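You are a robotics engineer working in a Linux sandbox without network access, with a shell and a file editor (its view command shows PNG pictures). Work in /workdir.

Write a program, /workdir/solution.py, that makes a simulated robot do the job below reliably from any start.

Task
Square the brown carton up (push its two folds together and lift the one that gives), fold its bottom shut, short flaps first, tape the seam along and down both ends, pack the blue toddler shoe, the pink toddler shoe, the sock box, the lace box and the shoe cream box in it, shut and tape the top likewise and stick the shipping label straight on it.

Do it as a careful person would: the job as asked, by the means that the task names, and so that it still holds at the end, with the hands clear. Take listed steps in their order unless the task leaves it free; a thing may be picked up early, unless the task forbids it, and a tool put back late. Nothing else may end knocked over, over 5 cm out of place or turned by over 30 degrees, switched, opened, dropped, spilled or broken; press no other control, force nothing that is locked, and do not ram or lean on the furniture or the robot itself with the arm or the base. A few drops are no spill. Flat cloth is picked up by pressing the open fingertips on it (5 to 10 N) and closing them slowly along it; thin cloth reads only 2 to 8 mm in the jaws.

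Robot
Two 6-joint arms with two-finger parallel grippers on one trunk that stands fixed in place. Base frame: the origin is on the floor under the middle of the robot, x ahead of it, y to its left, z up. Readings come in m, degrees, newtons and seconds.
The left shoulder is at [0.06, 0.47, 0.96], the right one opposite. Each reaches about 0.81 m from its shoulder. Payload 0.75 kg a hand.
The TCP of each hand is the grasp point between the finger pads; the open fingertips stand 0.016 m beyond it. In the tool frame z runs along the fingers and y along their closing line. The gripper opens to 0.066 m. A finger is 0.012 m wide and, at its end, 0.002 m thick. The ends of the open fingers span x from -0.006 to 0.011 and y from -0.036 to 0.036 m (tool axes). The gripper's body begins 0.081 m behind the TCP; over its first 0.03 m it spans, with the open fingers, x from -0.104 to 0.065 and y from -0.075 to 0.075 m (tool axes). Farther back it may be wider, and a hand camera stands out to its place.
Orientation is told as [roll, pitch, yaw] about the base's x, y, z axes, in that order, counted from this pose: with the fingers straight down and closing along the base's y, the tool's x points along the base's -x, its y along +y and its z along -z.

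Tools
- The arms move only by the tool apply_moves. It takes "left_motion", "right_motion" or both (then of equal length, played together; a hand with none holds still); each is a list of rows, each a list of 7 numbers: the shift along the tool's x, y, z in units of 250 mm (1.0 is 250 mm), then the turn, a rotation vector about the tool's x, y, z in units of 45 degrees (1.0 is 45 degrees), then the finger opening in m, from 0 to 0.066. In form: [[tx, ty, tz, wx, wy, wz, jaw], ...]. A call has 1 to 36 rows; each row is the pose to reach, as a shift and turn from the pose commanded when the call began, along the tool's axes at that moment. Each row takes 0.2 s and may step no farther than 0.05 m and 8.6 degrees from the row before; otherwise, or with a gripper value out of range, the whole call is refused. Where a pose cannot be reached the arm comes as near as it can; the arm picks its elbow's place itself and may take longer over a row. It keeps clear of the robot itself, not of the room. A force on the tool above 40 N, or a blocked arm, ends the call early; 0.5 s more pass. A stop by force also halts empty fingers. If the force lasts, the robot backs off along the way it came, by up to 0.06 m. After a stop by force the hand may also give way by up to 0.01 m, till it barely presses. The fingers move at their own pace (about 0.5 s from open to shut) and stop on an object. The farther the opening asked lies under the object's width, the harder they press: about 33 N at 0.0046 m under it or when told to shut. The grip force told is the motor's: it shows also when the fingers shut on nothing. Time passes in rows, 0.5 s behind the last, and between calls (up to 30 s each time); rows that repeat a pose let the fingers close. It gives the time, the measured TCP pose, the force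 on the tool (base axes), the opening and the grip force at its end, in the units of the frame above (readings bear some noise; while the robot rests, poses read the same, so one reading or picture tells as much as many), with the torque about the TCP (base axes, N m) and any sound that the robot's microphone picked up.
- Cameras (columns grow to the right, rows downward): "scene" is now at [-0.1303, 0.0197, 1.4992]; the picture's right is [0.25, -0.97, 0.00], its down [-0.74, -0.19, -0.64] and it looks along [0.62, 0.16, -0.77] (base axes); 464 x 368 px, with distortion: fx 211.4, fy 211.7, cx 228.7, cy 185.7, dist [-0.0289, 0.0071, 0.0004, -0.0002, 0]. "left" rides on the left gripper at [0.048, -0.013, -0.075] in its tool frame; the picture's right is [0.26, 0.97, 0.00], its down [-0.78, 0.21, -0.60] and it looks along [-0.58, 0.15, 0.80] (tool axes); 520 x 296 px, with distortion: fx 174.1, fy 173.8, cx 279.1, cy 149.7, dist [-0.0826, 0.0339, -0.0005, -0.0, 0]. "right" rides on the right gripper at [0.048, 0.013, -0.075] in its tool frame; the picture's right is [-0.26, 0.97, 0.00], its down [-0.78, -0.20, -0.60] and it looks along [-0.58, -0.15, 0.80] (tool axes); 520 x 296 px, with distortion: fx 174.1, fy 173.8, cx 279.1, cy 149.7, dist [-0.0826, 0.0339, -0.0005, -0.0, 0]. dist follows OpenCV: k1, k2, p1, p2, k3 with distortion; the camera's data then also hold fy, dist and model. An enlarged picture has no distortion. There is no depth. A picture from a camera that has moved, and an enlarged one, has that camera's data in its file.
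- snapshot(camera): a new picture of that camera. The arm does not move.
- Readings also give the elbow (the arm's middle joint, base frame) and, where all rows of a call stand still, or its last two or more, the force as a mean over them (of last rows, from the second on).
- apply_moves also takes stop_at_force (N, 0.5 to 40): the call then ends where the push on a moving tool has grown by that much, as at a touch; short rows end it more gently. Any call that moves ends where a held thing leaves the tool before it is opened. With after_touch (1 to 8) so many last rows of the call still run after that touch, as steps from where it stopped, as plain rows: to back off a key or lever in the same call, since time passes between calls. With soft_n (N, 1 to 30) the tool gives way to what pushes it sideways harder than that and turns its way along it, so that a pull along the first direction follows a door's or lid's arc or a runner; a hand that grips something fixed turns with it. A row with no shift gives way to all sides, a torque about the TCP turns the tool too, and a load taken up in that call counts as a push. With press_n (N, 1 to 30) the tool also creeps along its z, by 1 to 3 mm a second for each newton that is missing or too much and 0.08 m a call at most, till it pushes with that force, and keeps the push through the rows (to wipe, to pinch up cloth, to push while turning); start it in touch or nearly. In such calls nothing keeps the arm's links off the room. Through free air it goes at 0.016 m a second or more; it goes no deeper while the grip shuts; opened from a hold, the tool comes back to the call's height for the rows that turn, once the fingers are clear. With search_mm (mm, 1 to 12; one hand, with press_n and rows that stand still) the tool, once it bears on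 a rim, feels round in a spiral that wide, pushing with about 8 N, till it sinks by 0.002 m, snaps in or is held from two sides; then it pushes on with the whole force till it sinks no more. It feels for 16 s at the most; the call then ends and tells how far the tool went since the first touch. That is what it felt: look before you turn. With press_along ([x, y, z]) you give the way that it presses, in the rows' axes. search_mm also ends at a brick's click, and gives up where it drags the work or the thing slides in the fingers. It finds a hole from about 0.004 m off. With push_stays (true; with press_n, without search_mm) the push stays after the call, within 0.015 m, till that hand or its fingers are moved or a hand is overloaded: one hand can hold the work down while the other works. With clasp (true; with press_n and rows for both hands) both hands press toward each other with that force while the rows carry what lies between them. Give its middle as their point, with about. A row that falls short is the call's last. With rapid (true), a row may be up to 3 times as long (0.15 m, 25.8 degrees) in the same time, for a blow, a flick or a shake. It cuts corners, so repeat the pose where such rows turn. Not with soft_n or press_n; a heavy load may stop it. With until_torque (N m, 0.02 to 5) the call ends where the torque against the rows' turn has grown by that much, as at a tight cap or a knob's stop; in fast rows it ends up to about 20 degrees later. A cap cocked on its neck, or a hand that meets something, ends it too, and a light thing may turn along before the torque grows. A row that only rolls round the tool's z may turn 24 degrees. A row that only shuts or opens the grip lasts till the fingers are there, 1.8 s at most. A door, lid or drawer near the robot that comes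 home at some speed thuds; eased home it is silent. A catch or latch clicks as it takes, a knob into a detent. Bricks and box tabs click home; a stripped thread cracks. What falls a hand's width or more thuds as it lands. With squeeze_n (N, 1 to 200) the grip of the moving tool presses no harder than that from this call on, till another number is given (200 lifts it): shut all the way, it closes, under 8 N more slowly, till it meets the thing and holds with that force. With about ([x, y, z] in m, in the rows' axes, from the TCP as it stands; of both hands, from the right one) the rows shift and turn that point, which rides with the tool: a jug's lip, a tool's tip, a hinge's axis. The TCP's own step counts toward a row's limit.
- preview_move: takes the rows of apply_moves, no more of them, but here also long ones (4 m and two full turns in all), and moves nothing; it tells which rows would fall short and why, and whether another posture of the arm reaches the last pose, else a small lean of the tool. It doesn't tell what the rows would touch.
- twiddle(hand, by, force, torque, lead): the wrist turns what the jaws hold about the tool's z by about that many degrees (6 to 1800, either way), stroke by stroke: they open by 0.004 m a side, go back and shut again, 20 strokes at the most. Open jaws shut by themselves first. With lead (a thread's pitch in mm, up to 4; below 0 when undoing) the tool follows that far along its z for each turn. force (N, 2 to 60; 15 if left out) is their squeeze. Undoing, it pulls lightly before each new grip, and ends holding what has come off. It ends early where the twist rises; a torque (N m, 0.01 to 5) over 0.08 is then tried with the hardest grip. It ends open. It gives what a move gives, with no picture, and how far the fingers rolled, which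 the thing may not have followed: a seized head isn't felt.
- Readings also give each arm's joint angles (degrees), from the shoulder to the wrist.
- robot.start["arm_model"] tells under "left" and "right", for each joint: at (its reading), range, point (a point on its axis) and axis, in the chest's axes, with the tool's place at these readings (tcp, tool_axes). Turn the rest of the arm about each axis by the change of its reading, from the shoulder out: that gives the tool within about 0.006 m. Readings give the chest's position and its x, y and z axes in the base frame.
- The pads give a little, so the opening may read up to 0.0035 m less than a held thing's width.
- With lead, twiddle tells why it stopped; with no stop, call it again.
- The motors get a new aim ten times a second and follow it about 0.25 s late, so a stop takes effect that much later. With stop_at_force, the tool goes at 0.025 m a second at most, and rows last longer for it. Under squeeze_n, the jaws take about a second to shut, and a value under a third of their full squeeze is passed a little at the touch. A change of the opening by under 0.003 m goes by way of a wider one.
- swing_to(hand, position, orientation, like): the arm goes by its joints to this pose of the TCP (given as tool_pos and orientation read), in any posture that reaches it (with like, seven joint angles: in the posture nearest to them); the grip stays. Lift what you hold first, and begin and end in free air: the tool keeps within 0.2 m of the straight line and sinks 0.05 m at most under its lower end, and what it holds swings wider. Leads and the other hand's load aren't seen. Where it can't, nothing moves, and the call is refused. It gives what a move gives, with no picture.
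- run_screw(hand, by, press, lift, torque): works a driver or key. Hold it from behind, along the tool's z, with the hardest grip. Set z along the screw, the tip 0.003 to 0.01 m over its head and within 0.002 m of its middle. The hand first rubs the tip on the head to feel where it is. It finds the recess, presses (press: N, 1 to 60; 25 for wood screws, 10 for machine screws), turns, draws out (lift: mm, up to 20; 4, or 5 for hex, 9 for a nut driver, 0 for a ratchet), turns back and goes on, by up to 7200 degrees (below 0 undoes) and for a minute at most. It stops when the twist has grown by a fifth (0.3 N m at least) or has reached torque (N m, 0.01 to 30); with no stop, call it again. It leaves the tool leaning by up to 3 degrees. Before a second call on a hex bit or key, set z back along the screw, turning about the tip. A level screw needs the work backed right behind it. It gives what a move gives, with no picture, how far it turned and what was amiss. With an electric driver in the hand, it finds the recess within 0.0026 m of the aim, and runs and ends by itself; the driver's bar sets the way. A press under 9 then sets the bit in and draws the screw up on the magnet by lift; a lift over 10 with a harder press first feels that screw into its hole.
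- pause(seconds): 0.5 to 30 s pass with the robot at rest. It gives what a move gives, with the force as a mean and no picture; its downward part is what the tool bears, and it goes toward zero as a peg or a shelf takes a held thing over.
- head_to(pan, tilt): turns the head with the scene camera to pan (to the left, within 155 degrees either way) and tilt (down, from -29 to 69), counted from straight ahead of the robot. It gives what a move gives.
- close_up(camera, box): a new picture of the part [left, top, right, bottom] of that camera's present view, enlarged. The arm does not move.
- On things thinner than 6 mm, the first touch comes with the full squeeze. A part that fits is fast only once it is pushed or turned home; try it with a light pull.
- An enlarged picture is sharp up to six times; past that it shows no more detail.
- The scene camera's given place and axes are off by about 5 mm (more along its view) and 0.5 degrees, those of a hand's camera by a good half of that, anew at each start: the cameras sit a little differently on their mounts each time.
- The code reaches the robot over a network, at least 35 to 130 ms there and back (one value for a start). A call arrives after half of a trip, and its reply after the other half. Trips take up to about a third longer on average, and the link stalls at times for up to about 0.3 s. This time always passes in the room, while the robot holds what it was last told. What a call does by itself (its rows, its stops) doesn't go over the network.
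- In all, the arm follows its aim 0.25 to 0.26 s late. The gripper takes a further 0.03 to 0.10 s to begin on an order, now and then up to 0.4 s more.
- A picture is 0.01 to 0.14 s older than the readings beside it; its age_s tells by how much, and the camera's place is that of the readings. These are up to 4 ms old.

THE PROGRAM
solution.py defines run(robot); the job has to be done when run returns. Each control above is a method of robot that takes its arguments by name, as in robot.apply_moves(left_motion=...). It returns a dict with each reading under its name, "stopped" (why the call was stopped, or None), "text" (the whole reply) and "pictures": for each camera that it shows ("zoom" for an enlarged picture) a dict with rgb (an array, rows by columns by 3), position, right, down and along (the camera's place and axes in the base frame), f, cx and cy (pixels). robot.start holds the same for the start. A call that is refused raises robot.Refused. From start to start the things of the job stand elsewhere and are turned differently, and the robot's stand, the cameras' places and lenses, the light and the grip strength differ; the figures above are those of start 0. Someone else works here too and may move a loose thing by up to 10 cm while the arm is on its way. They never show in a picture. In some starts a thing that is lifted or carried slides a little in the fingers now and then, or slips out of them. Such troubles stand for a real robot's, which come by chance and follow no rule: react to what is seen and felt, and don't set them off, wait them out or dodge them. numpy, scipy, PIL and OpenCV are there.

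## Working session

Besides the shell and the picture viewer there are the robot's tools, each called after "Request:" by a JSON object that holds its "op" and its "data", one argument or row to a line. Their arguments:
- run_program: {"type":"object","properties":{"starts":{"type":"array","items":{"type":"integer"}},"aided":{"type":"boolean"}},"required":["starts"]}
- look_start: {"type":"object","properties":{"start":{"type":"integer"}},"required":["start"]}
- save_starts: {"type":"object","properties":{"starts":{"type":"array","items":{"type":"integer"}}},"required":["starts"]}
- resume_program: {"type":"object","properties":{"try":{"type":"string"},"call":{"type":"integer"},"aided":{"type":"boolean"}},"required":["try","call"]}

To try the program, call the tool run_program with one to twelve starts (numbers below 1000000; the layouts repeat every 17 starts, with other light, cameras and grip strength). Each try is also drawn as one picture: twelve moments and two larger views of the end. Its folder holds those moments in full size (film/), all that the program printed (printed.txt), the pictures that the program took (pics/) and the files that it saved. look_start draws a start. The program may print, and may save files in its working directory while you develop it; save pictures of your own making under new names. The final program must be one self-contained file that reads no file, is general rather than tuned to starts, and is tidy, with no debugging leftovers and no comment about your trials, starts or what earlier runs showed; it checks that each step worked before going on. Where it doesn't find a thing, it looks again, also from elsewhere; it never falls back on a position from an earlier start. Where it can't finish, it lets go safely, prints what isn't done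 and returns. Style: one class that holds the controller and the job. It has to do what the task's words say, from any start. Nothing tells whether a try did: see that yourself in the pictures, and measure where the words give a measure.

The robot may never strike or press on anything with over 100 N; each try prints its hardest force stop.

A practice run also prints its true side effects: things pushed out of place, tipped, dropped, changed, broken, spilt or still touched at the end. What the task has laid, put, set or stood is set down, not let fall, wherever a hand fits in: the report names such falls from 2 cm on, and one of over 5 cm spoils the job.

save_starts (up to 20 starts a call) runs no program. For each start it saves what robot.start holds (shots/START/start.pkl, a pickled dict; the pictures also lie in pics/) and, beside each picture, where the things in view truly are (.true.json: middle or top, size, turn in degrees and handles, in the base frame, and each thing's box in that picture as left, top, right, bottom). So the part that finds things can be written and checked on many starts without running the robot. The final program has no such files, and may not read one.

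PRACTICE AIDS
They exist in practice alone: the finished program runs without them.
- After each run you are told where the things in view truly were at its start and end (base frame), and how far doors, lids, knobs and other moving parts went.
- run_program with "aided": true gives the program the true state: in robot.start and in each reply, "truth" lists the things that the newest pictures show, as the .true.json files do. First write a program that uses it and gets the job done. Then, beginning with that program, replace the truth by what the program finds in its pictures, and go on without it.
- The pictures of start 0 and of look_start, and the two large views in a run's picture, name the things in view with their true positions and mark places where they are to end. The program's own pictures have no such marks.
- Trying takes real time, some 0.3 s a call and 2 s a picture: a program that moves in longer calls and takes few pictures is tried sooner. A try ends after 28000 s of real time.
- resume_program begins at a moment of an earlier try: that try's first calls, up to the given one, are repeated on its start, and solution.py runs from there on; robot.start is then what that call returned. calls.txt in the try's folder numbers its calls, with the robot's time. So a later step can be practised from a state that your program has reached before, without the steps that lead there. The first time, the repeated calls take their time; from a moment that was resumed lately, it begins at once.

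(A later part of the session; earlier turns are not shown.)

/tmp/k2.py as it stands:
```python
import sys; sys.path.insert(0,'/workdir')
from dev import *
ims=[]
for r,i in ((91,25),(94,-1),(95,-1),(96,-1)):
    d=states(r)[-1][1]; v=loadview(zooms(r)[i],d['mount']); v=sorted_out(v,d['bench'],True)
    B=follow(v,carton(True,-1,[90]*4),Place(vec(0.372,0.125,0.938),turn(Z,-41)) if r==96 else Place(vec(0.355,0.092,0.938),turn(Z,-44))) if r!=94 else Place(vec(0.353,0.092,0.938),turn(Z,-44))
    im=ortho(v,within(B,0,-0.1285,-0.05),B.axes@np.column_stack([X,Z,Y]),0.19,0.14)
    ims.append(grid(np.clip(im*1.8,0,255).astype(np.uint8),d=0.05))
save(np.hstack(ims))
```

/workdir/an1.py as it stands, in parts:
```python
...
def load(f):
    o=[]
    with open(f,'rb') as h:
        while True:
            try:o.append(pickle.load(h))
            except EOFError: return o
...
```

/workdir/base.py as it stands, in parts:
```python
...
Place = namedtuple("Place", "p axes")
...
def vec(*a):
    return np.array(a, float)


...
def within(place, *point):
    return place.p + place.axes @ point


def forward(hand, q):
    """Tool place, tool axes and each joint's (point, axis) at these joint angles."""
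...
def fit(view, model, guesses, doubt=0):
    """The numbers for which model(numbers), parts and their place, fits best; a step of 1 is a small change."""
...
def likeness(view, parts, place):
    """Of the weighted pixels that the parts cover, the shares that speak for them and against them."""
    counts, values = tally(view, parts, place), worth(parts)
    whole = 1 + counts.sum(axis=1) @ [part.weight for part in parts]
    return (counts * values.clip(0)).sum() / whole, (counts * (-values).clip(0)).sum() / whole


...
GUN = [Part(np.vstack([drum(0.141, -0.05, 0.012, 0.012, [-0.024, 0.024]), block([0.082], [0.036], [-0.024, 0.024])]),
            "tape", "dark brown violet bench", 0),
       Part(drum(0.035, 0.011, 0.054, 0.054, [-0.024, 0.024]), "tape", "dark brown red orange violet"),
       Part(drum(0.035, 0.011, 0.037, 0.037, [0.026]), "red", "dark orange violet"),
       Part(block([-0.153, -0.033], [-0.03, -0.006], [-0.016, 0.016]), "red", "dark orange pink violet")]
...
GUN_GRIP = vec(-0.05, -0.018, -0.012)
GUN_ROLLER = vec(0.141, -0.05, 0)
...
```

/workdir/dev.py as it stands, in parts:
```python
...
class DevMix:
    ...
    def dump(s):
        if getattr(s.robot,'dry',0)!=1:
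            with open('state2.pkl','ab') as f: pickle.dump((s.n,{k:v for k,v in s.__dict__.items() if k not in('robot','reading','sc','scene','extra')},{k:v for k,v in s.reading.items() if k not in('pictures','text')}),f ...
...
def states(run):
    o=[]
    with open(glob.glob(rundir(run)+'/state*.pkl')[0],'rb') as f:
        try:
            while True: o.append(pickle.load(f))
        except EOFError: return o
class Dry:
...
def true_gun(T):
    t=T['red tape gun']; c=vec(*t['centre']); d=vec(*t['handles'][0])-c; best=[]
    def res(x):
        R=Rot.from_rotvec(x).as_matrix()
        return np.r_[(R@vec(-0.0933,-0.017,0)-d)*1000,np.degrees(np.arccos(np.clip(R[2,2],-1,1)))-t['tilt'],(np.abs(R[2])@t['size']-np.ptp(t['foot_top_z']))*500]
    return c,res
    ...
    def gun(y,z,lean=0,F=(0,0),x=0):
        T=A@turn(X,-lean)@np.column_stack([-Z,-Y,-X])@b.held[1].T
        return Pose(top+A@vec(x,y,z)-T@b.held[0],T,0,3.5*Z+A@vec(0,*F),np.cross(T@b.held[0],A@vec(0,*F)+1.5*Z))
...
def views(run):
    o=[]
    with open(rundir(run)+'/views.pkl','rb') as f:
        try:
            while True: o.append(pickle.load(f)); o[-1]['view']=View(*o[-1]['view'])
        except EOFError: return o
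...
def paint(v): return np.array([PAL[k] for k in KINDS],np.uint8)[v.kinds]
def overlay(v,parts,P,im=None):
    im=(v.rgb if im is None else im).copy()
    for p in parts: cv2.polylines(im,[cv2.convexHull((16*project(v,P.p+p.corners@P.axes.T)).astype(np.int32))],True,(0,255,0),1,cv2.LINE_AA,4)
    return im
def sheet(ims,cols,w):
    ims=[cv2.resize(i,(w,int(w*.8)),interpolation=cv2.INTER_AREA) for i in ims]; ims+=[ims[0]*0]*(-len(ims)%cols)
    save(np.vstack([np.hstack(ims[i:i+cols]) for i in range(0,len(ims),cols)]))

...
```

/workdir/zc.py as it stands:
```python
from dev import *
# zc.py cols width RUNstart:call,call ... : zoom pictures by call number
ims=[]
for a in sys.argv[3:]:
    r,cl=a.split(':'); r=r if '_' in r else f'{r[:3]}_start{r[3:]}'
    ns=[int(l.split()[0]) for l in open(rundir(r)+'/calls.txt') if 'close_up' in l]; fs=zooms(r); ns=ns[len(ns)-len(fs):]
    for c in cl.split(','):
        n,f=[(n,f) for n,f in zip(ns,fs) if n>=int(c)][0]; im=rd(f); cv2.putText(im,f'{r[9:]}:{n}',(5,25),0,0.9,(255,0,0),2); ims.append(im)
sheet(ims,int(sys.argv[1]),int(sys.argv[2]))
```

View /workdir/pics/a.png

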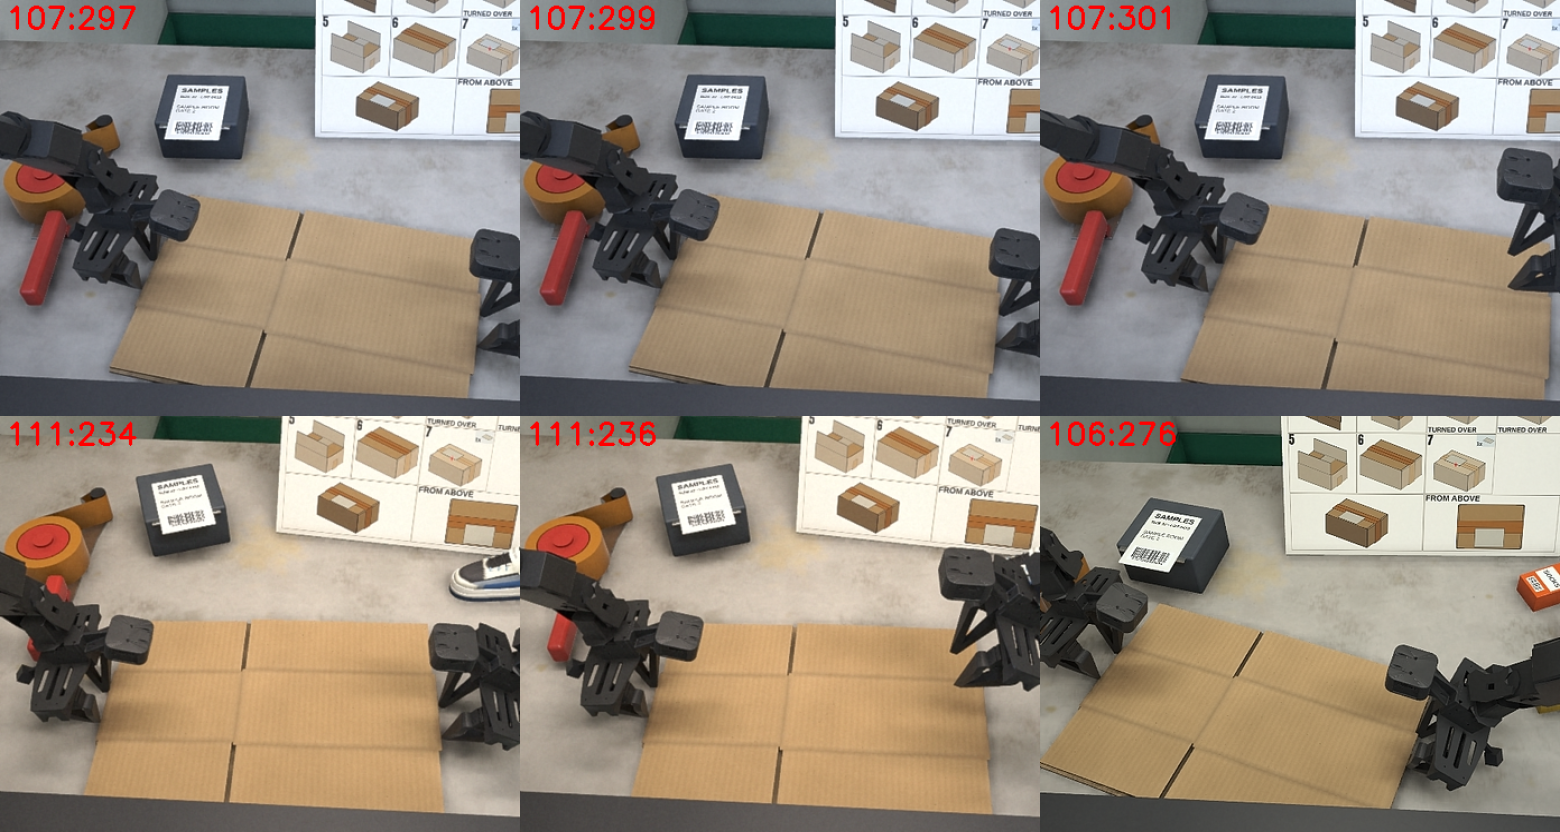

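```bash
cd /workdir && export OMP_NUM_THREADS=1; python - <<'E'
from dev import *
S=states('115_start111')
T=[s for s in S if s[0]==228][-1][1]['seen']
for n,t in T.items():
    if 'wall' in n or 'bottom flap' in n or n=='brown carton': print(n,{k:v for k,v in t.items() if k in('centre','size','pivot','axis','now','tilt','foot_top_z','range')})
E
sed -n '/== 2/,/== 3/p' runs/115_start114/log.txt | sed -n '8,16p' | cut -c1-200;  sed -n '/== 2/,/== 3/p' runs/115_start111/log.txt | sed -n '16,30p' | cut -c1-200; grep -E "floor" -A4 runs/115_start107/log.txt | tail -12 | cut -c1-200
```

```text
brown carton left wall {'centre': [0.347, 0.214, 0.749], 'axis': [-1.0, 0.0, 0.0], 'pivot': [0.347, 0.129, 0.75], 'now': 2.0}
brown carton left bottom flap {'centre': [0.252, 0.214, 0.749], 'axis': [0.0, -1.0, 0.03], 'pivot': [0.295, 0.214, 0.749], 'now': 0.0}
brown carton front bottom flap {'centre': [0.248, 0.173, 0.742], 'axis': [0.0, 1.0, 0.0], 'pivot': [0.291, 0.174, 0.742], 'now': 0.0}
brown carton back wall {'centre': [0.348, 0.004, 0.752], 'axis': [-1.0, 0.0, 0.0], 'pivot': [0.348, -0.121, 0.75], 'now': 178.0}
brown carton right wall {'centre': [0.348, -0.036, 0.745], 'axis': [-1.0, 0.0, 0.0], 'pivot': [0.348, 0.049, 0.743], 'now': 2.0}
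brown carton back bottom flap {'centre': [0.249, 0.004, 0.752], 'axis': [0.0, -1.0, 0.0], 'pivot': [0.292, 0.004, 0.752], 'now': 0.0}
brown carton {'centre': [0.347, 0.174, 0.742], 'size': [0.25, 0.111, 0.004], 'tilt': 0, 'foot_top_z': [0.74, 0.743]}
brown carton right bottom flap {'centre': [0.253, -0.037, 0.745], 'axis': [0.0, 1.0, -0.03], 'pivot': [0.296, -0.036, 0.745], 'now': -0.0}
[307] folds box[430 31 860] -3 tilt90 rack2 l0 b0 L e[2 11 -1] F[-7 16 10] w44 R e[4 -5 -1] F[5 -6 2] w44
[309] folds box[422 95 889] -3 tilt90 rack96 l2 r0 f1 b0 L e[-6 -6 -1] F[-3 2 2] w44 R e[-7 3 -2] F[-3 -6 -1] w43
[311] folds box[425 111 916] -4 tilt88 rack124 l1 r0 f1 b0 L e[-5 -7 -4] F[3 1 -5] w44 R e[-8 4 -1] F[-3 -7 -1] w44
[313] folds box[430 118 930] -5 tilt87 rack135 l1 r1 f1 b0 L e[-1 4 -8] F[2 10 -8] w44 R e[-1 -1 2] F[-5 -17 4] w44
[316] folds box[430 95 889] -4 tilt89 rack92 l1 r2 f0 b0 L e[1 0 -1] F[-4 1 2] w44 R e[2 -1 -4] F[5 6 -1] w43
[318] folds box[427 92 886] -3 tilt90 rack91 l0 b0 L e[0 -0 0] F[-1 -1 -3] w44 R e[2 -2 -1] F[-1 -1 -3] w43
 tube [443 220] -4 0
== 3 @319
[251] fail L e[0 -0 -0] F[1 -1 -3] w44 R e[0 -0 2] F[0 0 -2] w44
Could not square the carton up: the carton is not square
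 tube [368 162] -1 -87
 to [549 -455] 77
[273] pick pink shoe [533 -392] 143 2 (0, 90, 0)
 glance [-1 3] 2 [0.53 0.16]
 to [291 -491] 98
[302] pick lace box [382 -372] 61 0 (0, 70, 0)
 glance [-0 3] 1 [0.47 0.02]
 to [491 -340] 88
[331] pick shoe cream box [271 -371] -105 4 (0, 70, 0)
 glance [-2 -4] 2 [0.41 0.04]
[367] floor [-0.001 0.004] seen [-0 0 0] box[366 -52 804] -1 tilt90 rack2 l0 f0 b0 L e[-2 0 3] F[-4 4 15] w44 R e[1 1 5] F[-8 -7 20] w45
[369] folds L e[1 0 1] F[-4 3 1] w44 R e[1 0 0] F[-3 -2 2] w44
[371] folds L e[-2 -5 1] F[-2 4 2] w44 R e[-0 4 0] F[-3 -4 2] w44
--
[373] floor [0.002 0.003] seen [-0.001 0 0 ] L e[0 0 4] F[-4 3 11] w44 R e[2 2 4] F[-8 -16 30] w46
[375] folds L e[2 1 -1] F[-3 2 1] w44 R e[4 -0 0] F[-2 -1 1] w44
[377] folds L e[-0 -4 -0] F[-1 5 2] w44 R e[3 2 -0] F[-1 -5 1] w44
[379] folds box[307 -49 805] -6 tilt90 rack2 l0 f0 b0 L e[-0 -4 -1] F[5 3 -1] w44 R e[-0 3 1] F[-3 -5 1] w44
[381] folds box[297 -82 804] -3 tilt90 rack2 l0 f0 b0 L e[-6 -14 2] F[-4 2 2] w44 R e[-4 9 2] F[1 -1 -2] w44
--
[424] floor [0.001 0.003] seen [-0 0 0] L e[-1 1 4] F[-1 2 9] w44 R e[3 0 4] F[-10 -12 30] w46
[426] folds L e[2 -1 2] F[-3 3 1] w44 R e[1 2 1] F[-2 -1 2] w44
[428] folds box[298 -81 804] -3 tilt90 rack2 l0 f0 b0 L e[1 -3 2] F[-2 6 2] w44 R e[2 3 0] F[-2 -6 2] w44
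[430] folds L e[1 -3 2] F[-3 10 4] w44 R e[3 3 0] F[-2 -8 3] w44
[432] folds box[291 -112 804] -1 tilt90 rack2 l0 b0 L e[-4 -14 4] F[-3 2 1] w44 R e[-4 9 2] F[-1 -0 -3] w44
```

```bash
cd /workdir && export OMP_NUM_THREADS=1
sed -n '/== 5/,$p' runs/115_start104/log.txt | head -30 | cut -c1-210; python - <<'E'
from dev import *
ims=[]
for s in (104,114,112):
    V=[v for v in views(f'115_start{s}') if v['who']=='find_roller'][1]
    v=V['view']; held=Place(*V['held']); p,axes,_=forward('left',V['q']['left'])
    pivot,last=p+axes@within(held,*GUN_GRIP-GUN_ROLLER),axes@held.axes
    def model(x):
        t=last@Rot.from_rotvec(x[3:]/2,degrees=True).as_matrix(); return GUN,Place(pivot+last@x[:3]/1000-t@GUN_GRIP,t)
    x=fit(v,model,[vec(0,0,0,0,a,0) for a in (-30,0,30)],vec(2,20,6,2,0.3,2)); print(s,x.round(),likeness(v,*model(x)))
    ims+=[overlay(v,*model(x)),overlay(v,*model(x),paint(v))]
sheet(ims[::2]+ims[1::2],3,500)
E
```

```text
berr[5 -3]-1 berr[7 1]-2 == 5 @301
berr[7 1]-1 [-0 0 1 3] [315] rolled box[351 91 939] -42 tilt0 rack90 l98 r108 f56 b0 L e[5 1 2] F[-2 -4 17] w64 R e[1 -0 -5] F[0 3 5] w0
berr[7 -0]-1 [322] long [np.float64(0.005)] box[351 91 939] -41 tilt0 rack90 l98 r90 f56 b90 L e[5 1 1] F[-0 -3 18] w64 R e[-3 1 4] F[0 4 18] w0
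berr[7 1]-2 [330] long [np.float64(0.007)] box[349 93 939] -41 tilt0 rack90 l90 r90 f90 b90 L e[2 0 7] F[-0 0 20] w0 R e[-3 1 4] F[-0 1 18] w0
[334] held box[346 96 939] -41 tilt0 rack90 l90 r90 f90 b90 L e[0 2 3] F[0 -0 -2] w0 R e[10 1 4] F[2 3 19] w65
 glance [-8 -2] 2 [0.72 0.06]
 glance [-5 2] 1 [0.71 0.05]
held [150 32 116] true [154 37 109] 1
berr[7 0]-2 [374] FAIL ['seal:1318', 'seat_gun:1231', 'find_roller:284', 'find_roller:1179']
[375] fail box[345 95 938] -41 tilt0 rack90 l90 r90 f90 b90 L e[-3 0 0] F[-4 -2 -6] w22 R e[11 0 4] F[1 2 18] w65
Could not shut and tape its bottom: the tape gun is not in the fingers
held [140 32 128] true [150 37 114] 3
berr[8 2]-2 [85 58 91 54] [397] long [np.float64(0.007), np.float64(0.005)] box[344 97 939] -41 tilt0 rack90 l90 r90 f90 b90 L e[-1 3 6] F[-0 0 21] w0 R e[-5 2 4] F[-1 3 18] w0
[401] held box[341 100 939] -41 tilt0 rack90 l90 r90 f90 b90 L e[-0 -0 -2] F[-0 -1 -3] w0 R e[14 6 5] F[2 6 17] w65
 glance [-5 2] 1 [0.71 0.05]
held [146 32 120] true [156 34 106] 3
berr[8 1]-2 [426] FAIL ['seal:1318', 'seat_gun:1231', 'find_roller:284', 'find_roller:1179']
[427] fail box[340 100 938] -41 tilt0 rack90 l90 r90 f90 b90 L e[0 -3 -1] F[-4 -1 -6] w22 R e[13 5 4] F[1 4 18] w65
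Could not shut and tape its bottom: the tape gun is not in the fingers
held [141 32 127] true [150 36 116] 2
berr[7 3]-3 [87 57 86 59] [449] long [np.float64(0.007), np.float64(0.004)] box[341 100 939] -40 tilt0 rack90 l90 r90 f90 b90 L e[1 1 7] F[-0 1 21] w0 R e[-5 0 4] F[-1 5 18] w0
[453] held box[336 103 939] -41 tilt0 rack90 l90 r90 f90 b90 L e[2 0 1] F[1 0 -3] w0 R e[15 2 5] F[3 6 16] w65
 glance [-6 2] 1 [0.72 0.04]
held [145 32 123] true [156 36 110] 3
berr[8 2]-2 [478] FAIL ['seal:1318', 'seat_gun:1231', 'find_roller:284', 'find_roller:1179']
[479] fail box[335 103 938] -41 tilt0 rack90 l90 r90 f90 b90 L e[1 1 -1] F[-3 -2 -6] w22 R e[14 1 5] F[3 4 17] w65
Could not shut and tape its bottom: the tape gun is not in the fingers
held [141 32 130] true [150 37 119] 3
berr[7 1]-2 [84 55 87 59] [501] long [np.float64(0.008), np.float64(0.004)] box[333 107 939] -40 tilt0 rack90 l90 r90 f90 b90 L e[0 2 7] F[-1 1 19] w0 R e[-6 -0 4] F[-1 4 18] w0
[505] held box[328 111 939] -40 tilt0 rack90 l90 r90 f90 b90 L e[1 3 3] F[0 -1 -3] w0 R e[15 3 4] F[2 6 18] w65
104 [-1. -0. -0.  5.  5. -2.] (np.float64(0.3195244515259223), np.float64(0.20915553376639295))
114 [-1. -0. -0. 10.  7. -3.] (np.float64(0.3055665219107777), np.float64(0.22970127648374786))
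112 [-1. -0.  0. 10.  3. -3.] (np.float64(0.38668201880637115), np.float64(0.20731785325913132))
```

View /workdir/pics/a.png

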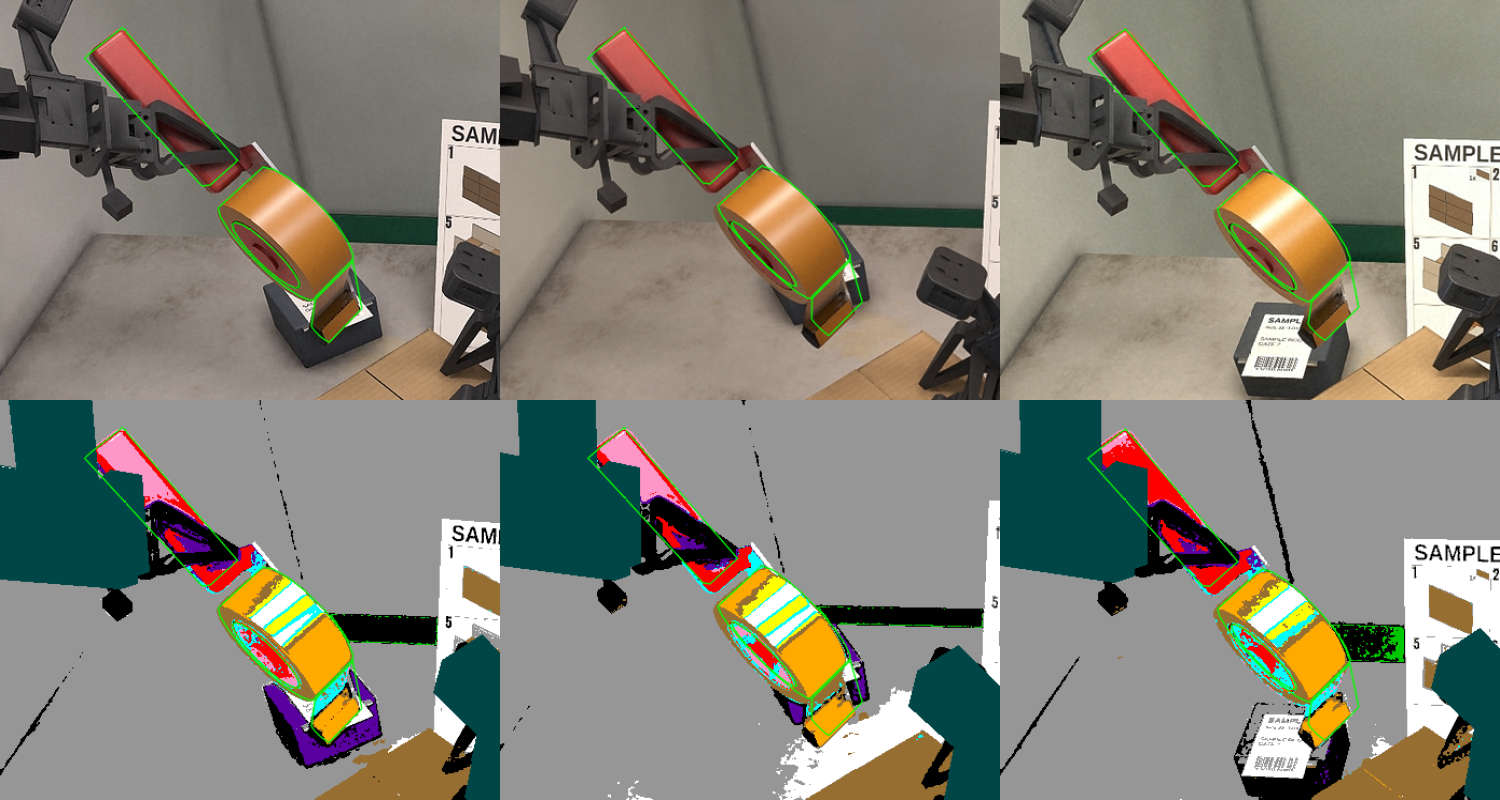

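```bash
cd /workdir && export OMP_NUM_THREADS=1; cat > g1.py <<'E'
from dev import *
D=[]
for d in sorted(glob.glob('runs/115_*'))+['runs/114_start8','runs/105_start8']:
    r=d[5:]; err=None
    for V in views(r):
        if V['who']=='find_roller' and 'red tape gun' in V['truth']:
            held=Place(*V['held']); p,axes,_=forward('left',V['q']['left'])
            g,res=true_gun(V['truth']); W=Rot.from_rotvec(least_squares(res,Rot.from_matrix(axes@held.axes).as_rotvec()).x).as_matrix()
            D.append((r,V['n'],V['view'],held,p,axes,g,W,Place(*V['box'])))
pickle.dump(D,open('pics/guns.pkl','wb')); print(len(D))
E
python g1.py; cat > g2.py <<'E'
from dev import *
D=pickle.load(open('pics/guns.pkl','rb'))
def ev(G,doubt=vec(2,20,6,2,0.3,2),keep=(1,0,1,0,1,0),show=0,v=0):
    E=[];L=[];ims=[]
    for r,n,view,held,p,axes,g,W,B in D:
        pivot,last=p+axes@within(held,*GUN_GRIP-GUN_ROLLER),axes@held.axes
        def model(x):
            t=last@Rot.from_rotvec(x[3:]/2,degrees=True).as_matrix(); return G,Place(pivot+last@x[:3]/1000-t@GUN_GRIP,t)
        x=fit(view,model,[vec(0,0,0,0,a,0) for a in (-30,0,30)],doubt); gun=model(x*keep)[1]
        e=np.r_[W.T@(within(gun,*GUN_ROLLER)-g-W@GUN_ROLLER)*1000,Rot.from_matrix(W.T@gun.axes).as_rotvec(degrees=True)]
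        E.append(e); L.append(likeness(view,*model(x))); ims.append(overlay(view,*model(x)))
        if v: print(r[9:],n,e.round(),np.round(L[-1],2),x.round())
    E=np.array(E);L=np.array(L); print('mean',E.mean(0).round(1),'sd',E.std(0).round(1),'agree min',L[:,0].min().round(2),'ratio max',(L[:,1]/L[:,0]).max().round(2))
    if show: sheet(ims[::show][:12],4,400)
    return E
if __name__=='__main__':
    ev(GUN)
    G=[GUN[0],GUN[1]._replace(fitting='tape yellow',neutral='dark brown red orange violet other white'),GUN[2]._replace(fitting='red pink',neutral='dark orange violet other'),GUN[3]._replace(fitting='red pink')]
    ev(G,show=5)
E
time python g2.py
```

```text
78
mean [ 0.7  3.6 -6.7 -0.6  1.6  0.6] sd [2.5 6.8 5.7 1.7 0.9 1.8] agree min 0.3 ratio max 0.8
mean [ 0.4  3.7 -1.7 -0.6  0.4  0.6] sd [2.4 6.8 4.4 1.7 0.5 1.8] agree min 0.39 ratio max 0.08
real	0m21.737s
user	0m21.624s
sys	0m0.096s
```

View /workdir/pics/a.png

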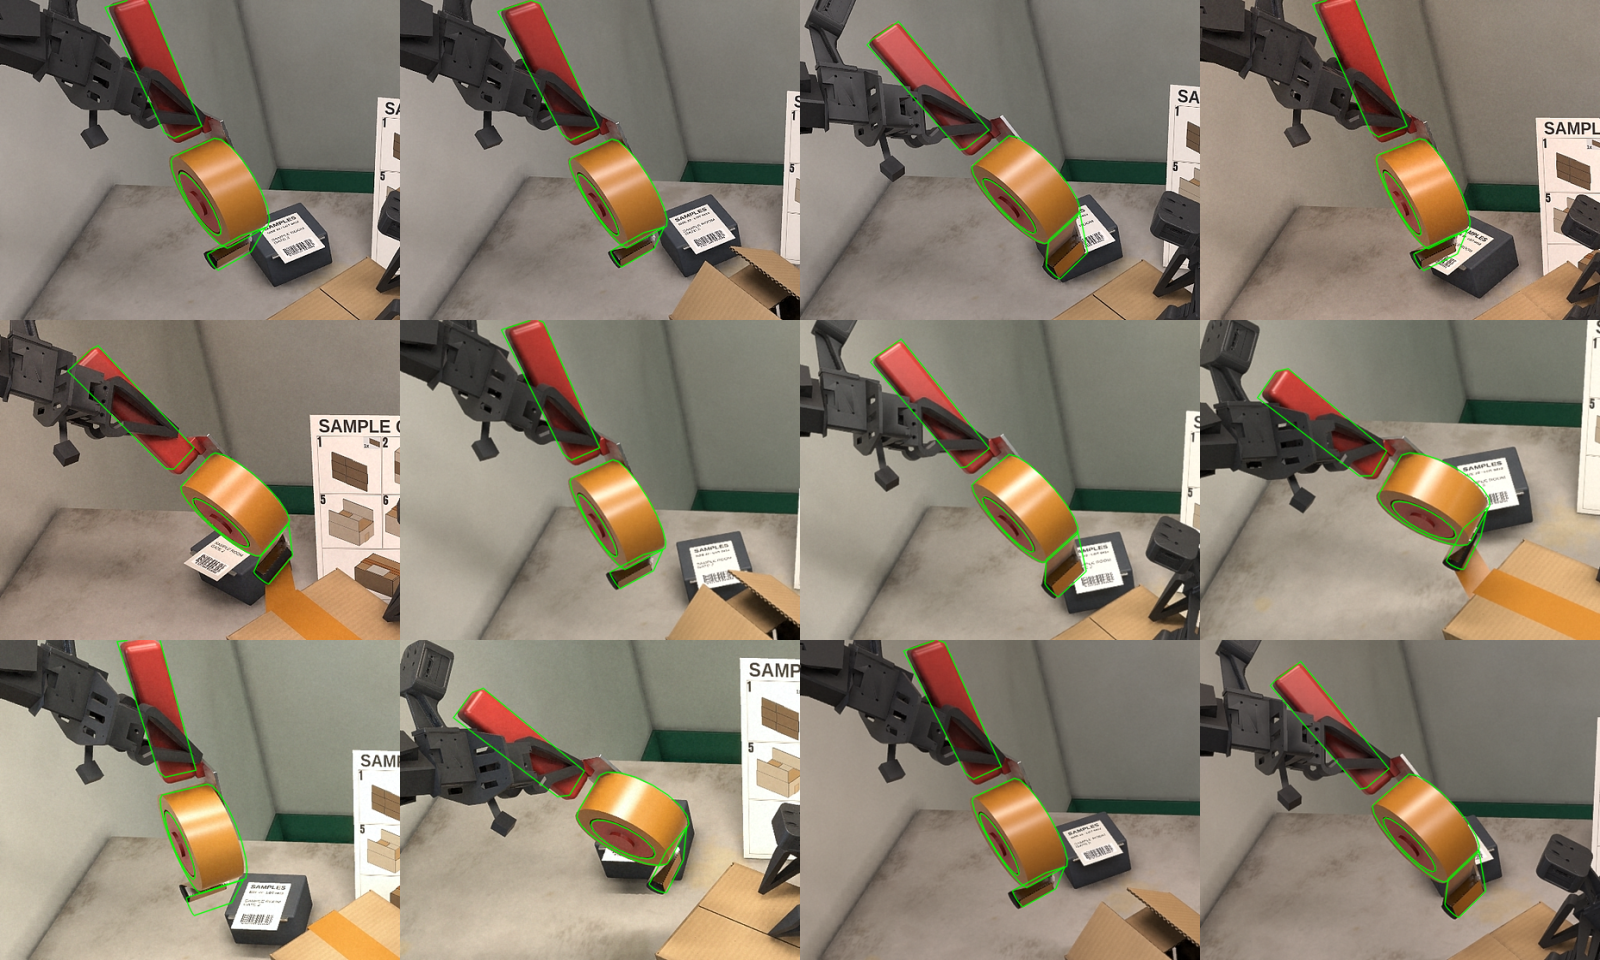

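```bash
cd /workdir && export OMP_NUM_THREADS=1; for s in 115 109; do echo "## $s"; sed -n '/== 5/,$p' runs/115_start$s/log.txt | grep -v glance | head -36 | sed 's/np.float64//g; /roller\[/s/ box\[.* L e/ e/' | cut -c1-330; done
```

```text
## 115
berr[3 2]-0 berr[2 4]-0 == 5 @330
berr[1 4]-1 [-1 -0 1 1] [344] rolled box[351 89 939] -42 tilt0 rack91 l98 r111 f55 b0 L e[5 -0 3] F[-1 -2 17] w64 R e[2 -1 -5] F[-0 2 5] w0
berr[2 4]+0 [351] long [(0.007)] box[351 90 939] -42 tilt0 rack91 l98 r90 f56 b90 L e[4 1 2] F[-1 -2 18] w64 R e[-3 0 7] F[0 1 19] w0
berr[2 3]-1 [359] long [(0.009)] box[348 92 939] -42 tilt0 rack91 l90 r90 f90 b90 L e[1 0 8] F[0 1 20] w0 R e[-3 0 7] F[0 0 19] w0
[363] held box[346 94 939] -42 tilt0 rack91 l90 r90 f90 b90 L e[2 1 3] F[-1 -1 -2] w0 R e[10 3 8] F[2 3 19] w65
held [154 32 111] true [152 38 115] 1
berr[2 4]-1 [403] FAIL ['seal:1318', 'seat_gun:1231', 'find_roller:284', 'find_roller:1179']
[404] fail box[345 94 938] -42 tilt0 rack91 l90 r90 f90 b90 L e[-1 -0 2] F[-3 -2 -6] w22 R e[9 2 8] F[3 1 20] w65
Could not shut and tape its bottom: the tape gun is not in the fingers
held [142 32 127] true [147 36 121] 3
berr[-1 4]-2 [85 54 83 62] [426] long [(0.009), (0.007)] box[346 93 939] -40 tilt0 rack90 l90 r90 f90 b90 L e[1 -2 8] F[-0 0 21] w0 R e[-9 -0 7] F[-1 1 19] w0
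[430] held box[340 98 939] -40 tilt0 rack90 l90 r90 f90 b90 L e[1 0 2] F[0 -1 -2] w0 R e[13 2 7] F[1 7 20] w66
held [155 32 112] true [155 36 114] 2
berr[0 3]-0 held [150 32 120] true [150 35 122] 0
r 8[10 -144 -57]t17 h[140 18]M1.35; 8[14 -146 -38]t19 h[136 17]M1.19; 8[21 -150 -17]t27 h[130 14]M1.12; 8[28 -140 10]t26 h[129 22]M0.64; !! 467 heard snap
9[33 -145 -56]t21 h[126 16]M1.16; 9[36 -148 -38]t23 h[123 14]M1.16; r 9[30 -147 -54]t22 h[119 16]M0.92; 9[30 -147 -36]t22 h[118 15]M1.13; 9[34 -149 -16]t24 h[117 14]M1.03; 9[40 -138 12]t23 h[114 21]M0.40; !! 483 heard snap
9[62 -147 -56]t21 h[114 13]M0.80; 9[65 -146 -35]t23 h[113 15]M0.94; 11[53 -147 -55]t22 h[113 13]M1.36; 11[57 -149 -36]t24 h[109 13]M1.36; 11[31 -146 -53]t21 h[113 15]M1.13; 11[32 -147 -35]t22 h[112 13]M1.20; 11[82 -149 -56]t24 h[110 12]M1.18; 11[81 -147 -39]t23 h[113 15]M1.25; [506] FAIL ['seal:1319', 'lay_strip:1287']
[507] fail box[339 99 938] -40 tilt0 rack90 l90 r90 f90 b90 L e[8 13 -7] F[1 -8 -8] w23 R e[11 1 8] F[1 5 19] w65
Could not shut and tape its bottom: the tape does not stick
held [117 32 167] true [120 32 165] 2
berr[2 3]-0 [76 54 90 40] [524] FAIL ['seal:1316', 'shut:1135', 'fold_long_flaps:1099', 'swing:533']
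[525] fail box[374 137 939] -22 tilt0 rack90 l87 f51 b52 L e[2 2 1] F[-1 0 1] w54 R e[2 -0 -5] F[-1 0 -1] w66
Could not shut and tape its bottom: a place is out of the arm's reach
berr[2 4]-0 [77 55 89 38] [534] FAIL ['seal:1316', 'shut:1135', 'fold_long_flaps:1099', 'swing:533']
[535] fail L e[-0 0 -1] F[-0 0 2] w66 R e[1 -2 1] F[1 -1 0] w66
Could not shut and tape its bottom: a place is out of the arm's reach
ERR RuntimeError('step 5') []
## 109
berr[4 4]+0 berr[1 6]-0 == 5 @331
berr[1 6]+0 [-2 -1 6 6] [345] rolled box[348 82 939] -42 tilt0 rack88 l98 r117 f56 b-1 L e[5 1 5] F[-2 -4 20] w64 R e[1 -2 -4] F[-1 1 5] w0
berr[2 5]+0 [352] long [(0.014)] box[341 89 939] -46 tilt0 rack92 l97 r90 f58 b90 L e[4 2 5] F[-2 -2 20] w64 R e[-3 2 13] F[-1 3 21] w0
berr[2 8]-1 [360] long [(0.012)] box[343 87 939] -46 tilt0 rack92 l90 r90 f90 b90 L e[3 2 12] F[-0 1 23] w0 R e[-4 3 14] F[0 1 22] w0
[364] held box[343 87 939] -46 tilt0 rack92 l90 r90 f89 b90 L e[0 2 2] F[0 0 -2] w0 R e[-0 2 14] F[1 4 22] w66
held [153 32 117] true [156 30 117] 2
berr[0 5]+0 [404] FAIL ['seal:1318', 'seat_gun:1231', 'find_roller:284', 'find_roller:1179']
[405] fail box[343 87 938] -46 tilt0 rack92 l90 r90 f88 b90 L e[-0 -2 -1] F[-3 -3 -7] w22 R e[-2 0 15] F[0 0 22] w66
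Could not shut and tape its bottom: the tape gun is not in the fingers
held [144 32 129] true [149 31 127] 2
berr[1 6]-2 [67 56 85 52] [427] long [(0.011), (0.013)] box[341 90 939] -45 tilt0 rack92 l90 r90 f90 b90 L e[-0 1 11] F[-1 1 21] w0 R e[-8 3 13] F[-1 6 22] w0
[431] held box[341 90 939] -45 tilt0 rack92 l90 r90 f88 b90 L e[-2 1 4] F[-1 -1 -2] w0 R e[2 5 15] F[0 4 23] w66
held [147 32 122] true [152 32 118] 3
berr[1 5]-1 [456] FAIL ['seal:1318', 'seat_gun:1231', 'find_roller:284', 'find_roller:1179']
[457] fail box[341 90 938] -45 tilt0 rack92 l90 r90 f88 b90 L e[0 -2 0] F[-3 -3 -6] w22 R e[-0 3 14] F[1 1 22] w66
Could not shut and tape its bottom: the tape gun is not in the fingers
held [137 32 134] true [142 31 131] 2
berr[1 6]-1 [70 54 86 53] [479] long [(0.012), (0.013)] box[340 95 939] -42 tilt0 rack90 l90 r90 f90 b90 L e[3 1 11] F[-1 -0 23] w0 R e[-8 4 13] F[-1 7 22] w0
[483] held box[340 95 939] -42 tilt0 rack90 l90 r90 f88 b90 L e[-0 -1 1] F[-1 -1 -2] w0 R e[-0 5 15] F[-1 3 22] w66
held [150 32 145] true [152 35 147] 3
berr[0 5]+0 held [137 32 161] true [140 30 164] 2
r 8[3 -143 -58]t12 h[130 18]M1.33; 8[17 -148 -41]t23 h[118 14]M1.23; r 8[8 -145 -19]t15 h[126 14]M1.27; r 8[17 -146 4]t21 h[120 12]M0.93; [524] seek -0.003 e[-2 -1 -3] F[4 -4 5] w22 roller[17 -67 15] lean-17 side20 inhand[121 33 174] M0.65 w21.8
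[526] seek 0.009 e[-1 -3 -5] F[0 -2 8] w22 roller[29 -68 16] lean-17 side20 inhand[119 33 174] M0.66 w21.8
!! 527 heard snap, rip
[528] seek -0.015 e[-2 0 -2] F[3 -3 5] w22 roller[5 -65 18] lean-17 side20 inhand[119 34 175] M0.74 w21.8
[529] end L e[-2 0 -2] F[3 -3 5] w22 roller[5 -65 18] lean-17 side20 inhand[119 34 175] M0.74 w21.8
r r r r r r [537] end L e[2 -6 3] F[-1 -3 2] w22 roller[8 117 18] lean22 side20 inhand[126 32 178] M-0.33 w21.8
held [116 32 179] true [125 35 177] 3
[542] over L e[-0 -1 1] F[-2 -5 -3] w22 roller[-8 158 -17] lean86 side13 inhand[127 43 179] M0.52 w21.8
r r [545] end L e[-1 4 2] F[-3 2 -1] w22 roller[2 143 -59] lean90 side13 inhand[130 41 178] M0.42 w21.8
[547] cut e[-0 0 6] F[2 9 0] w22 roller[2 158 -55] lean26 side13 inhand[128 48 178] M0.67 w22.4
!! 548 heard snap
held [121 32 179] true [122 44 178] 4
STOP 555 stopped in row 30 (left hand): the force on the tool passed its limit at 56 N (the reading
[555] FAIL ['seal:1321', 'lay_gun_down:1240', 'move:559']
[556] fail L e[0 0 0] F[-1 -0 14] w22 R e[0 0 0] F[-0 3 2] w0
```

```bash
cd /workdir && export OMP_NUM_THREADS=1; for s in 111 112 118; do echo "## $s"; cat runs/115_start$s/log.txt | grep -E "held \[|roller\[|snap|FAIL" | sed 's/np.float64//g; /roller\[/s/ box\[.* L e/ e/; s/ e\[.* w22 roller/ /; s/berr[^ ]* [^ ]* //' | cut -c1-210; done; python - <<'E'
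from dev import *
for d in sorted(glob.glob('runs/115_*')):
    S=states(d[5:]); print(d[-3:],max(s[2]['left_finger_force'] for s in S),end='; ')
E
```

```text
## 111
[250] FAIL ['square_up:989']
held [139 32 130] true [142 36 122] 3
[485] FAIL ['seal:1318', 'seat_gun:1231', 'find_roller:284', 'find_roller:1179']
held [133 32 137] true [137 35 128] 3
held [141 32 126] true [143 36 119] 2
[537] FAIL ['seal:1318', 'seat_gun:1231', 'find_roller:284', 'find_roller:1179']
held [139 32 129] true [141 35 123] 2
held [141 32 126] true [142 32 121] 2
held [134 32 131] true [139 34 124] 3
8[-1 -147 -60]t19 h[130 14]M1.16; r 8[-9 -145 -45]t14 h[135 11]M1.28; r 8[-6 -144 -25]t17 h[133 13]M1.34; r 8[-9 -145 -8]t14 h[135 13]M1.35; rr r [604] end [-1 -62 16] lean-17 side18 inhand[133 37 136] M0.48 w2
rr r r r r r [612] end [-0 136 8] lean20 side16 inhand[130 35 138] M0.29 w21.8
held [128 32 142] true [130 35 138] 2
[617] over [-6 165 -7] lean87 side11 inhand[130 34 139] M0.46 w21.8
r r [620] end [2 144 -53] lean90 side10 inhand[132 36 137] M0.30 w21.8
[622] cut L [3 151 -48] lean29 side12 inhand[130 45 135] M0.43 w22.1
!! 623 heard snap
held [130 32 142] true [128 43 138] 4
[740] FAIL ['pack:893', 'pick:263', 'pick:826']
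held [143 32 122] true [143 34 121] 2
held [141 32 126] true [140 34 127] 1
r 8[1 -143 -60]t10 h[137 19]M1.03; !! 903 heard snap, rip
8[12 -147 -44]t20 h[130 15]M1.18; r 8[4 -144 -24]t12 h[137 16]M1.09; r 8[13 -147 -5]t20 h[129 15]M1.13; r r r [912] end [3 -74 15] lean-16 side18 inhand[136 33 133] M0.39 w21.8
r r r r r [920] end L [8 132 13] lean20 side19 inhand[128 36 139] M0.42 w21.8
held [133 32 137] true [131 35 138] 1
[925] over L [-0 161 -9] lean87 side14 inhand[132 37 139] M0.47 w21.8
r r [928] end L [9 144 -52] lean90 side14 inhand[134 35 137] M0.47 w21.8
!! 929 heard snap, rip, snap
[930] cut L e[0 -5 2] F[2 5 -3] w23 roller[7 153 -48] lean27 side14 inhand[129 50 134] M0.53 w22.6
held [132 32 137] true [129 43 137] 4
## 112
held [140 32 129] true [144 38 118] 3
held [137 32 132] true [142 35 123] 3
r 8[-22 -141 -59]t4 h[149 11]M0.98; 8[-20 -143 -43]t8 h[145 8]M1.10; 8[-23 -143 -21]t5 h[148 7]M1.05; 8[-9 -145 -2]t16 h[137 9]M1.04; !! 355 heard snap
9[-7 -146 -61]t17 h[139 9]M1.17; 9[-14 -144 -46]t12 h[144 5]M1.22; 9[-32 -144 -62]t8 h[148 9]M1.26; 9[-27 -145 -47]t11 h[144 4]M1.21; 9[-11 -141 -63]t4 h[153 10]M1.28; r 9[-2 -144 -50]t12 h[147 5]M1.22; r 9[-11
[384] seek 0.004 [-19 -6 15] lean-2 side9 inhand[150 55 114] M0.35 w22.4
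r [386] seek 0.016 L [-3 -7 14] lean-2 side9 inhand[148 56 115] M0.49 w22.4
r r r r [391] end [-8 112 15] lean24 side7 inhand[158 31 111] M-0.46 w22.0
held [152 32 124] true [157 36 113] 3
[396] over [-10 164 -11] lean87 side11 inhand[159 37 113] M0.46 w21.8
r r [399] end L [-2 142 -55] lean90 side10 inhand[160 38 112] M0.43 w21.8
[401] cut e[3 -12 1] F[4 4 -3] w23 roller[-13 156 -54] lean24 side7 inhand[158 61 98] M0.25 w23.0
!! 402 heard snap
held [170 32 101] true [160 62 96] 10
held [144 32 124] true [145 38 117] 2
held [145 32 127] true [143 35 123] 3
!! 672 heard rip, snap, rip
8[0 -145 -57]t13 h[143 11]M1.04; !! 674 heard snap, rip
8[-8 -143 -41]t8 h[149 8]M1.13; r 8[-0 -143 -21]t15 h[144 9]M1.12; r 8[-13 -143 -4]t6 h[152 7]M1.05; r [684] seek -0.003 [-16 -60 14] lean-19 side10 inhand[150 40 114] M0.60 w22.0
[686] seek 0.009 L [-23 -63 12] lean-18 side6 inhand[161 39 99] M0.53 w21.8
[688] seek -0.015 L [-37 -63 15] lean-19 side8 inhand[151 41 108] M0.54 w21.8
[690] seek 0.021 L [-20 -62 13] lean-18 side2 inhand[163 39 92] M0.51 w21.8
[692] seek -0.027 L [-75 -62 13] lean-19 side1 inhand[166 41 87] M0.55 w21.8
[692] FAIL ['seal:1319', 'lay_strip:1287', 'press_on:1280']
!! 698 heard snap
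held [167 32 95] true [167 42 89] 3
held [144 32 125] true [143 39 120] 3
held [139 32 133] true [138 34 129] 3
!! 748 heard rip, snap, rip
8[1 -145 -60]t13 h[137 14]M1.08; !! 750 heard snap, rip
8[-1 -145 -44]t13 h[139 10]M0.98; r 8[4 -146 -24]t18 h[135 9]M0.98; r 8[-0 -144 -5]t13 h[138 10]M0.83; r r r [759] end L [-7 -71 14] lean-18 side15 inhand[138 43 130] M0.15 w22.0
r r r r r r [767] end [-8 133 10] lean18 side15 inhand[137 40 132] M0.42 w22.0
held [140 32 137] true [137 42 130] 4
[772] over L [-4 164 -10] lean86 side15 inhand[141 39 131] M0.45 w22.0
r !! 774 heard rip, snap, rip
[775] end L [2 143 -54] lean91 side14 inhand[145 36 128] M0.44 w22.0
r [777] cut L e[-1 -12 3] F[-0 1 -5] w24 roller[-6 153 -48] lean24 side11 inhand[139 60 121] M0.25 w23.6
!! 778 heard snap
held [150 32 124] true [141 60 120] 11
## 118
held [144 32 127] true [153 29 114] 3
held [144 32 124] true [151 26 117] 3
8[2 -144 -59]t16 h[141 20]M0.77; r 8[-1 -146 -44]t14 h[143 15]M1.05; r 8[-8 -142 -24]t7 h[149 17]M0.98; r 8[1 -146 -7]t14 h[143 14]M0.97; r r [399] end [7 -78 17] lean-16 side19 inhand[138 35 129] M0.41 w21.8
r r r rr r [407] end [3 109 16] lean24 side16 inhand[145 30 126] M-0.25 w21.8
held [136 32 136] true [143 29 127] 3
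[412] over [-6 158 -0] lean90 side12 inhand[144 29 127] M0.45 w21.8
r r [415] end [0 144 -46] lean93 side12 inhand[146 29 124] M0.32 w21.8
[417] cut e[0 -7 2] F[4 6 -3] w23 roller[-8 152 -52] lean26 side8 inhand[147 53 114] M0.46 w23.1
!! 418 heard snap
held [149 32 124] true [148 51 116] 6
[629] FAIL ['seal:1316', 'shut:1137', 'fold_all_flaps:1122', 'fold_long_flaps:1099', 'swing:533']
[652] FAIL ['seal:1316', 'shut:1137', 'fold_all_flaps:1122', 'fold_long_flaps:1099', 'swing:533']
[675] FAIL ['seal:1316', 'shut:1137', 'fold_all_flaps:1122', 'fold_long_flaps:1099', 'swing:533']
[698] FAIL ['seal:1316', 'shut:1137', 'fold_all_flaps:1122', 'fold_long_flaps:1099', 'swing:533']
102 16.4; 103 33.3; 104 30.3; 106 19.0; 107 18.9; 109 32.9; 111 33.7; 112 22.6; 114 33.7; 115 33.6; 116 23.0; 118 30.9; 
```

```bash
cd /workdir && cat aa.py k2.py; cat dryall.py
```

```text
from dev import *
def parts(h,q):
    p,A,J=forward(h,q); P=[j[0] for j in J]; L=lambda a,b:np.linspace(a,b,12)
    return dict(upper=L(P[1],P[2]),fore=L(P[2],P[4]),wrist=L(P[4],p-0.08*A[:,2]),cam=np.array([p+A@vec(0.05,0,-0.075)]),hous=np.array([p+A@vec(-0.09,0,-0.11)]),rail=L(p+A@vec(0,-0.075,-0.08),p+A@vec(0,0.075,-0.08)))
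def clear(ql,qr,n=3):
    a,b=parts('left',ql),parts('right',qr)
    return sorted((round(1000*np.linalg.norm(a[i][:,None]-b[j],axis=2).min()),i,j) for i in a for j in b)[:n]
if __name__=='__main__':
  for run,calls in ((108,(663,664)),(105,(358,359,360,361,363,366,368,370,371))):
    for n,d,r in states(run):
        if n in calls:
            q=[np.delete(r[h+'_joint angles'],2) for h in HANDS]; print(run,n,clear(*q,5))
            qs=[nearest(h,*d['sent'][h],q[i]) for i,h in enumerate(HANDS)]; print('   sent',clear(*qs,3))
from aa import *
b=DryJob(Dry(13)); b.held=Place(vec(.141,.032,.131),turn(Y,-5)@GUN_SLANT.T)
GP=np.vstack([p.corners for p in GUN])-GUN_ROLLER
Ls=[];Gy=[]
for s in range(17):
    T={}
    for f in glob.glob(f'shots/{s}/pics/*.true.json'):
        d=json.load(open(f)); T.update({t['name']:t for t in (d if isinstance(d,list) else d['things'])})
    Ls.append(tplace(T,'label')); g=tplace(T,'tape gun'); Gy.append(g.p[1] if g else 9)
FB=block([-.057,.085],[-.06,.06],[-.075,0])
def ev(B,hd=130,pt=40,y=0.058,z0=-0.07,out=0.013,l0=-20,lb=91,cb=15,yw=-11,ca=2):
    b.box=B; P=tip(within(B,0.0,y-0.021,0),B.axes@aimed(hd,pt)); P=eased('right',P); qr=reaching('right',P)
    L=b.gun_at(-.141-out,z0,120*z0+l0,(0,0),0.005,yw,ca); ql=inverse('left',L.p,L.axes)[0]; o=clear(ql,qr,1)[0][0]
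    G=L.p+(b.held.p+GP@b.held.axes.T)@L.axes.T; dk=round(1000*np.maximum(G[:,0]-0.178,G[:,2]-0.835).min())
    u=B.axes.T@L.axes@b.held.axes[:,0]
    L=b.gun_at(.152,-.054,lb,(0,0),0.009,0,cb); q=inverse('left',L.p,L.axes)[0]
    G=np.vstack([L.p+(b.held.p+GP@b.held.axes.T)@L.axes.T,L.p+HAND@L.axes.T]); G=G[G[:,2]<0.835]*(1,1,0)+0.78*Z
    f=sorted((round(1000*gap(G,l,FB)),s) for s,l in enumerate(Ls) if l)[:3]
    wy=max((L.p+HAND@L.axes.T)[:,1].max(),forward('left',q)[2][4][0][1]+0.04)
    print(ps(B),yw,ca,'arm',o,'deck',dk,'lean',round(np.degrees(np.arctan2(-u[1],-u[2]))),'q3',int(ql[2]),int(qr[2]),'feeder',f,'wall',round(wy,3),q.astype(int))
for x,y,a in ((.352,.105,-25),(.36,.105,-25),(.362,.095,-26),(.366,.09,-27)):
  for yw,ca in ((-11,7),(-8,7),(-8,10)): ev(Place(vec(x,y,.855),turn(Z,a)),yw=yw,ca=ca)
for ca in (2,7):
  b.box=UPENDED
  for z in (-.07,-.038,0.004):
    L=b.gun_at(-.141,z,120*z-20,(0,0),0,-11,ca); q=inverse('left',L.p,L.axes)[0]; print(ca,z,q.astype(int),round(0.5+0.3*np.sin(np.radians(-q[1]))*np.sin(np.radians(q[0])),3))
from dev import *
from lay import truth
import io,contextlib,traceback
cv2.setNumThreads(1)
import base; base.follow=lambda v,p,P:P; base.fit=lambda v,m,g,*a:g[0]; base.convincing=lambda *a:True; base.redness=lambda *a:np.ones(3)
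def one(s):
    b=DryJob(Dry(s)); T=truth(s); v=loadview(f'/workdir/shots/{s}/pics/000_scene.png'); v=sorted_out(v,bench_colour(v),uncovered(v,{})); g=search(v,THINGS['tape gun'],THINGS['tape gun'].area)
    g.p[0]=np.clip(g.p[0],0.44,0.5); T.setdefault('red tape gun',dict(centre=g.p,yaw=heading(g))); b.T=T
    v=View(None,vec(0.45,-0.2,2),np.column_stack([-Y,-X,-Z]),500,vec(232,187)); P=at_height(v,np.indices((464,374)).T,TABLE)
    b.room=v._replace(kinds=2*((P[...,1]>g.p[1]-0.96)&(P[...,0]>(0.26 if 12<=s<=15 else 0.225))))
    o=io.StringIO()
    with contextlib.redirect_stdout(o):
        for i,(w,f,*a) in enumerate(b.steps()):
            try: f(*a)
            except Exception as e: print('ERR',w,e,[f'{x.name}:{x.lineno}' for x in traceback.extract_tb(e.__traceback__)][1:-1]); b.park(*HANDS); b.box=b.box or UPENDED
            if b.robot.ymax>g.p[1]+0.21: print('ERR wall',w,round(g.p[1]+0.235-b.robot.ymax,3))
            b.robot.ymax=0
    t=o.getvalue().replace('[0] ','')
    if not os.environ.get('V'): t='\n'.join(l for l in t.split('\n') if 'ERR' in l)+f" moves {t.count(' to ')}"
    return f'{s}: '+t
if __name__=='__main__':
    from multiprocessing import Pool
    with Pool(2) as p: print('\n'.join(p.map(one,[int(a) for a in sys.argv[1:]] or range(17))))
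```

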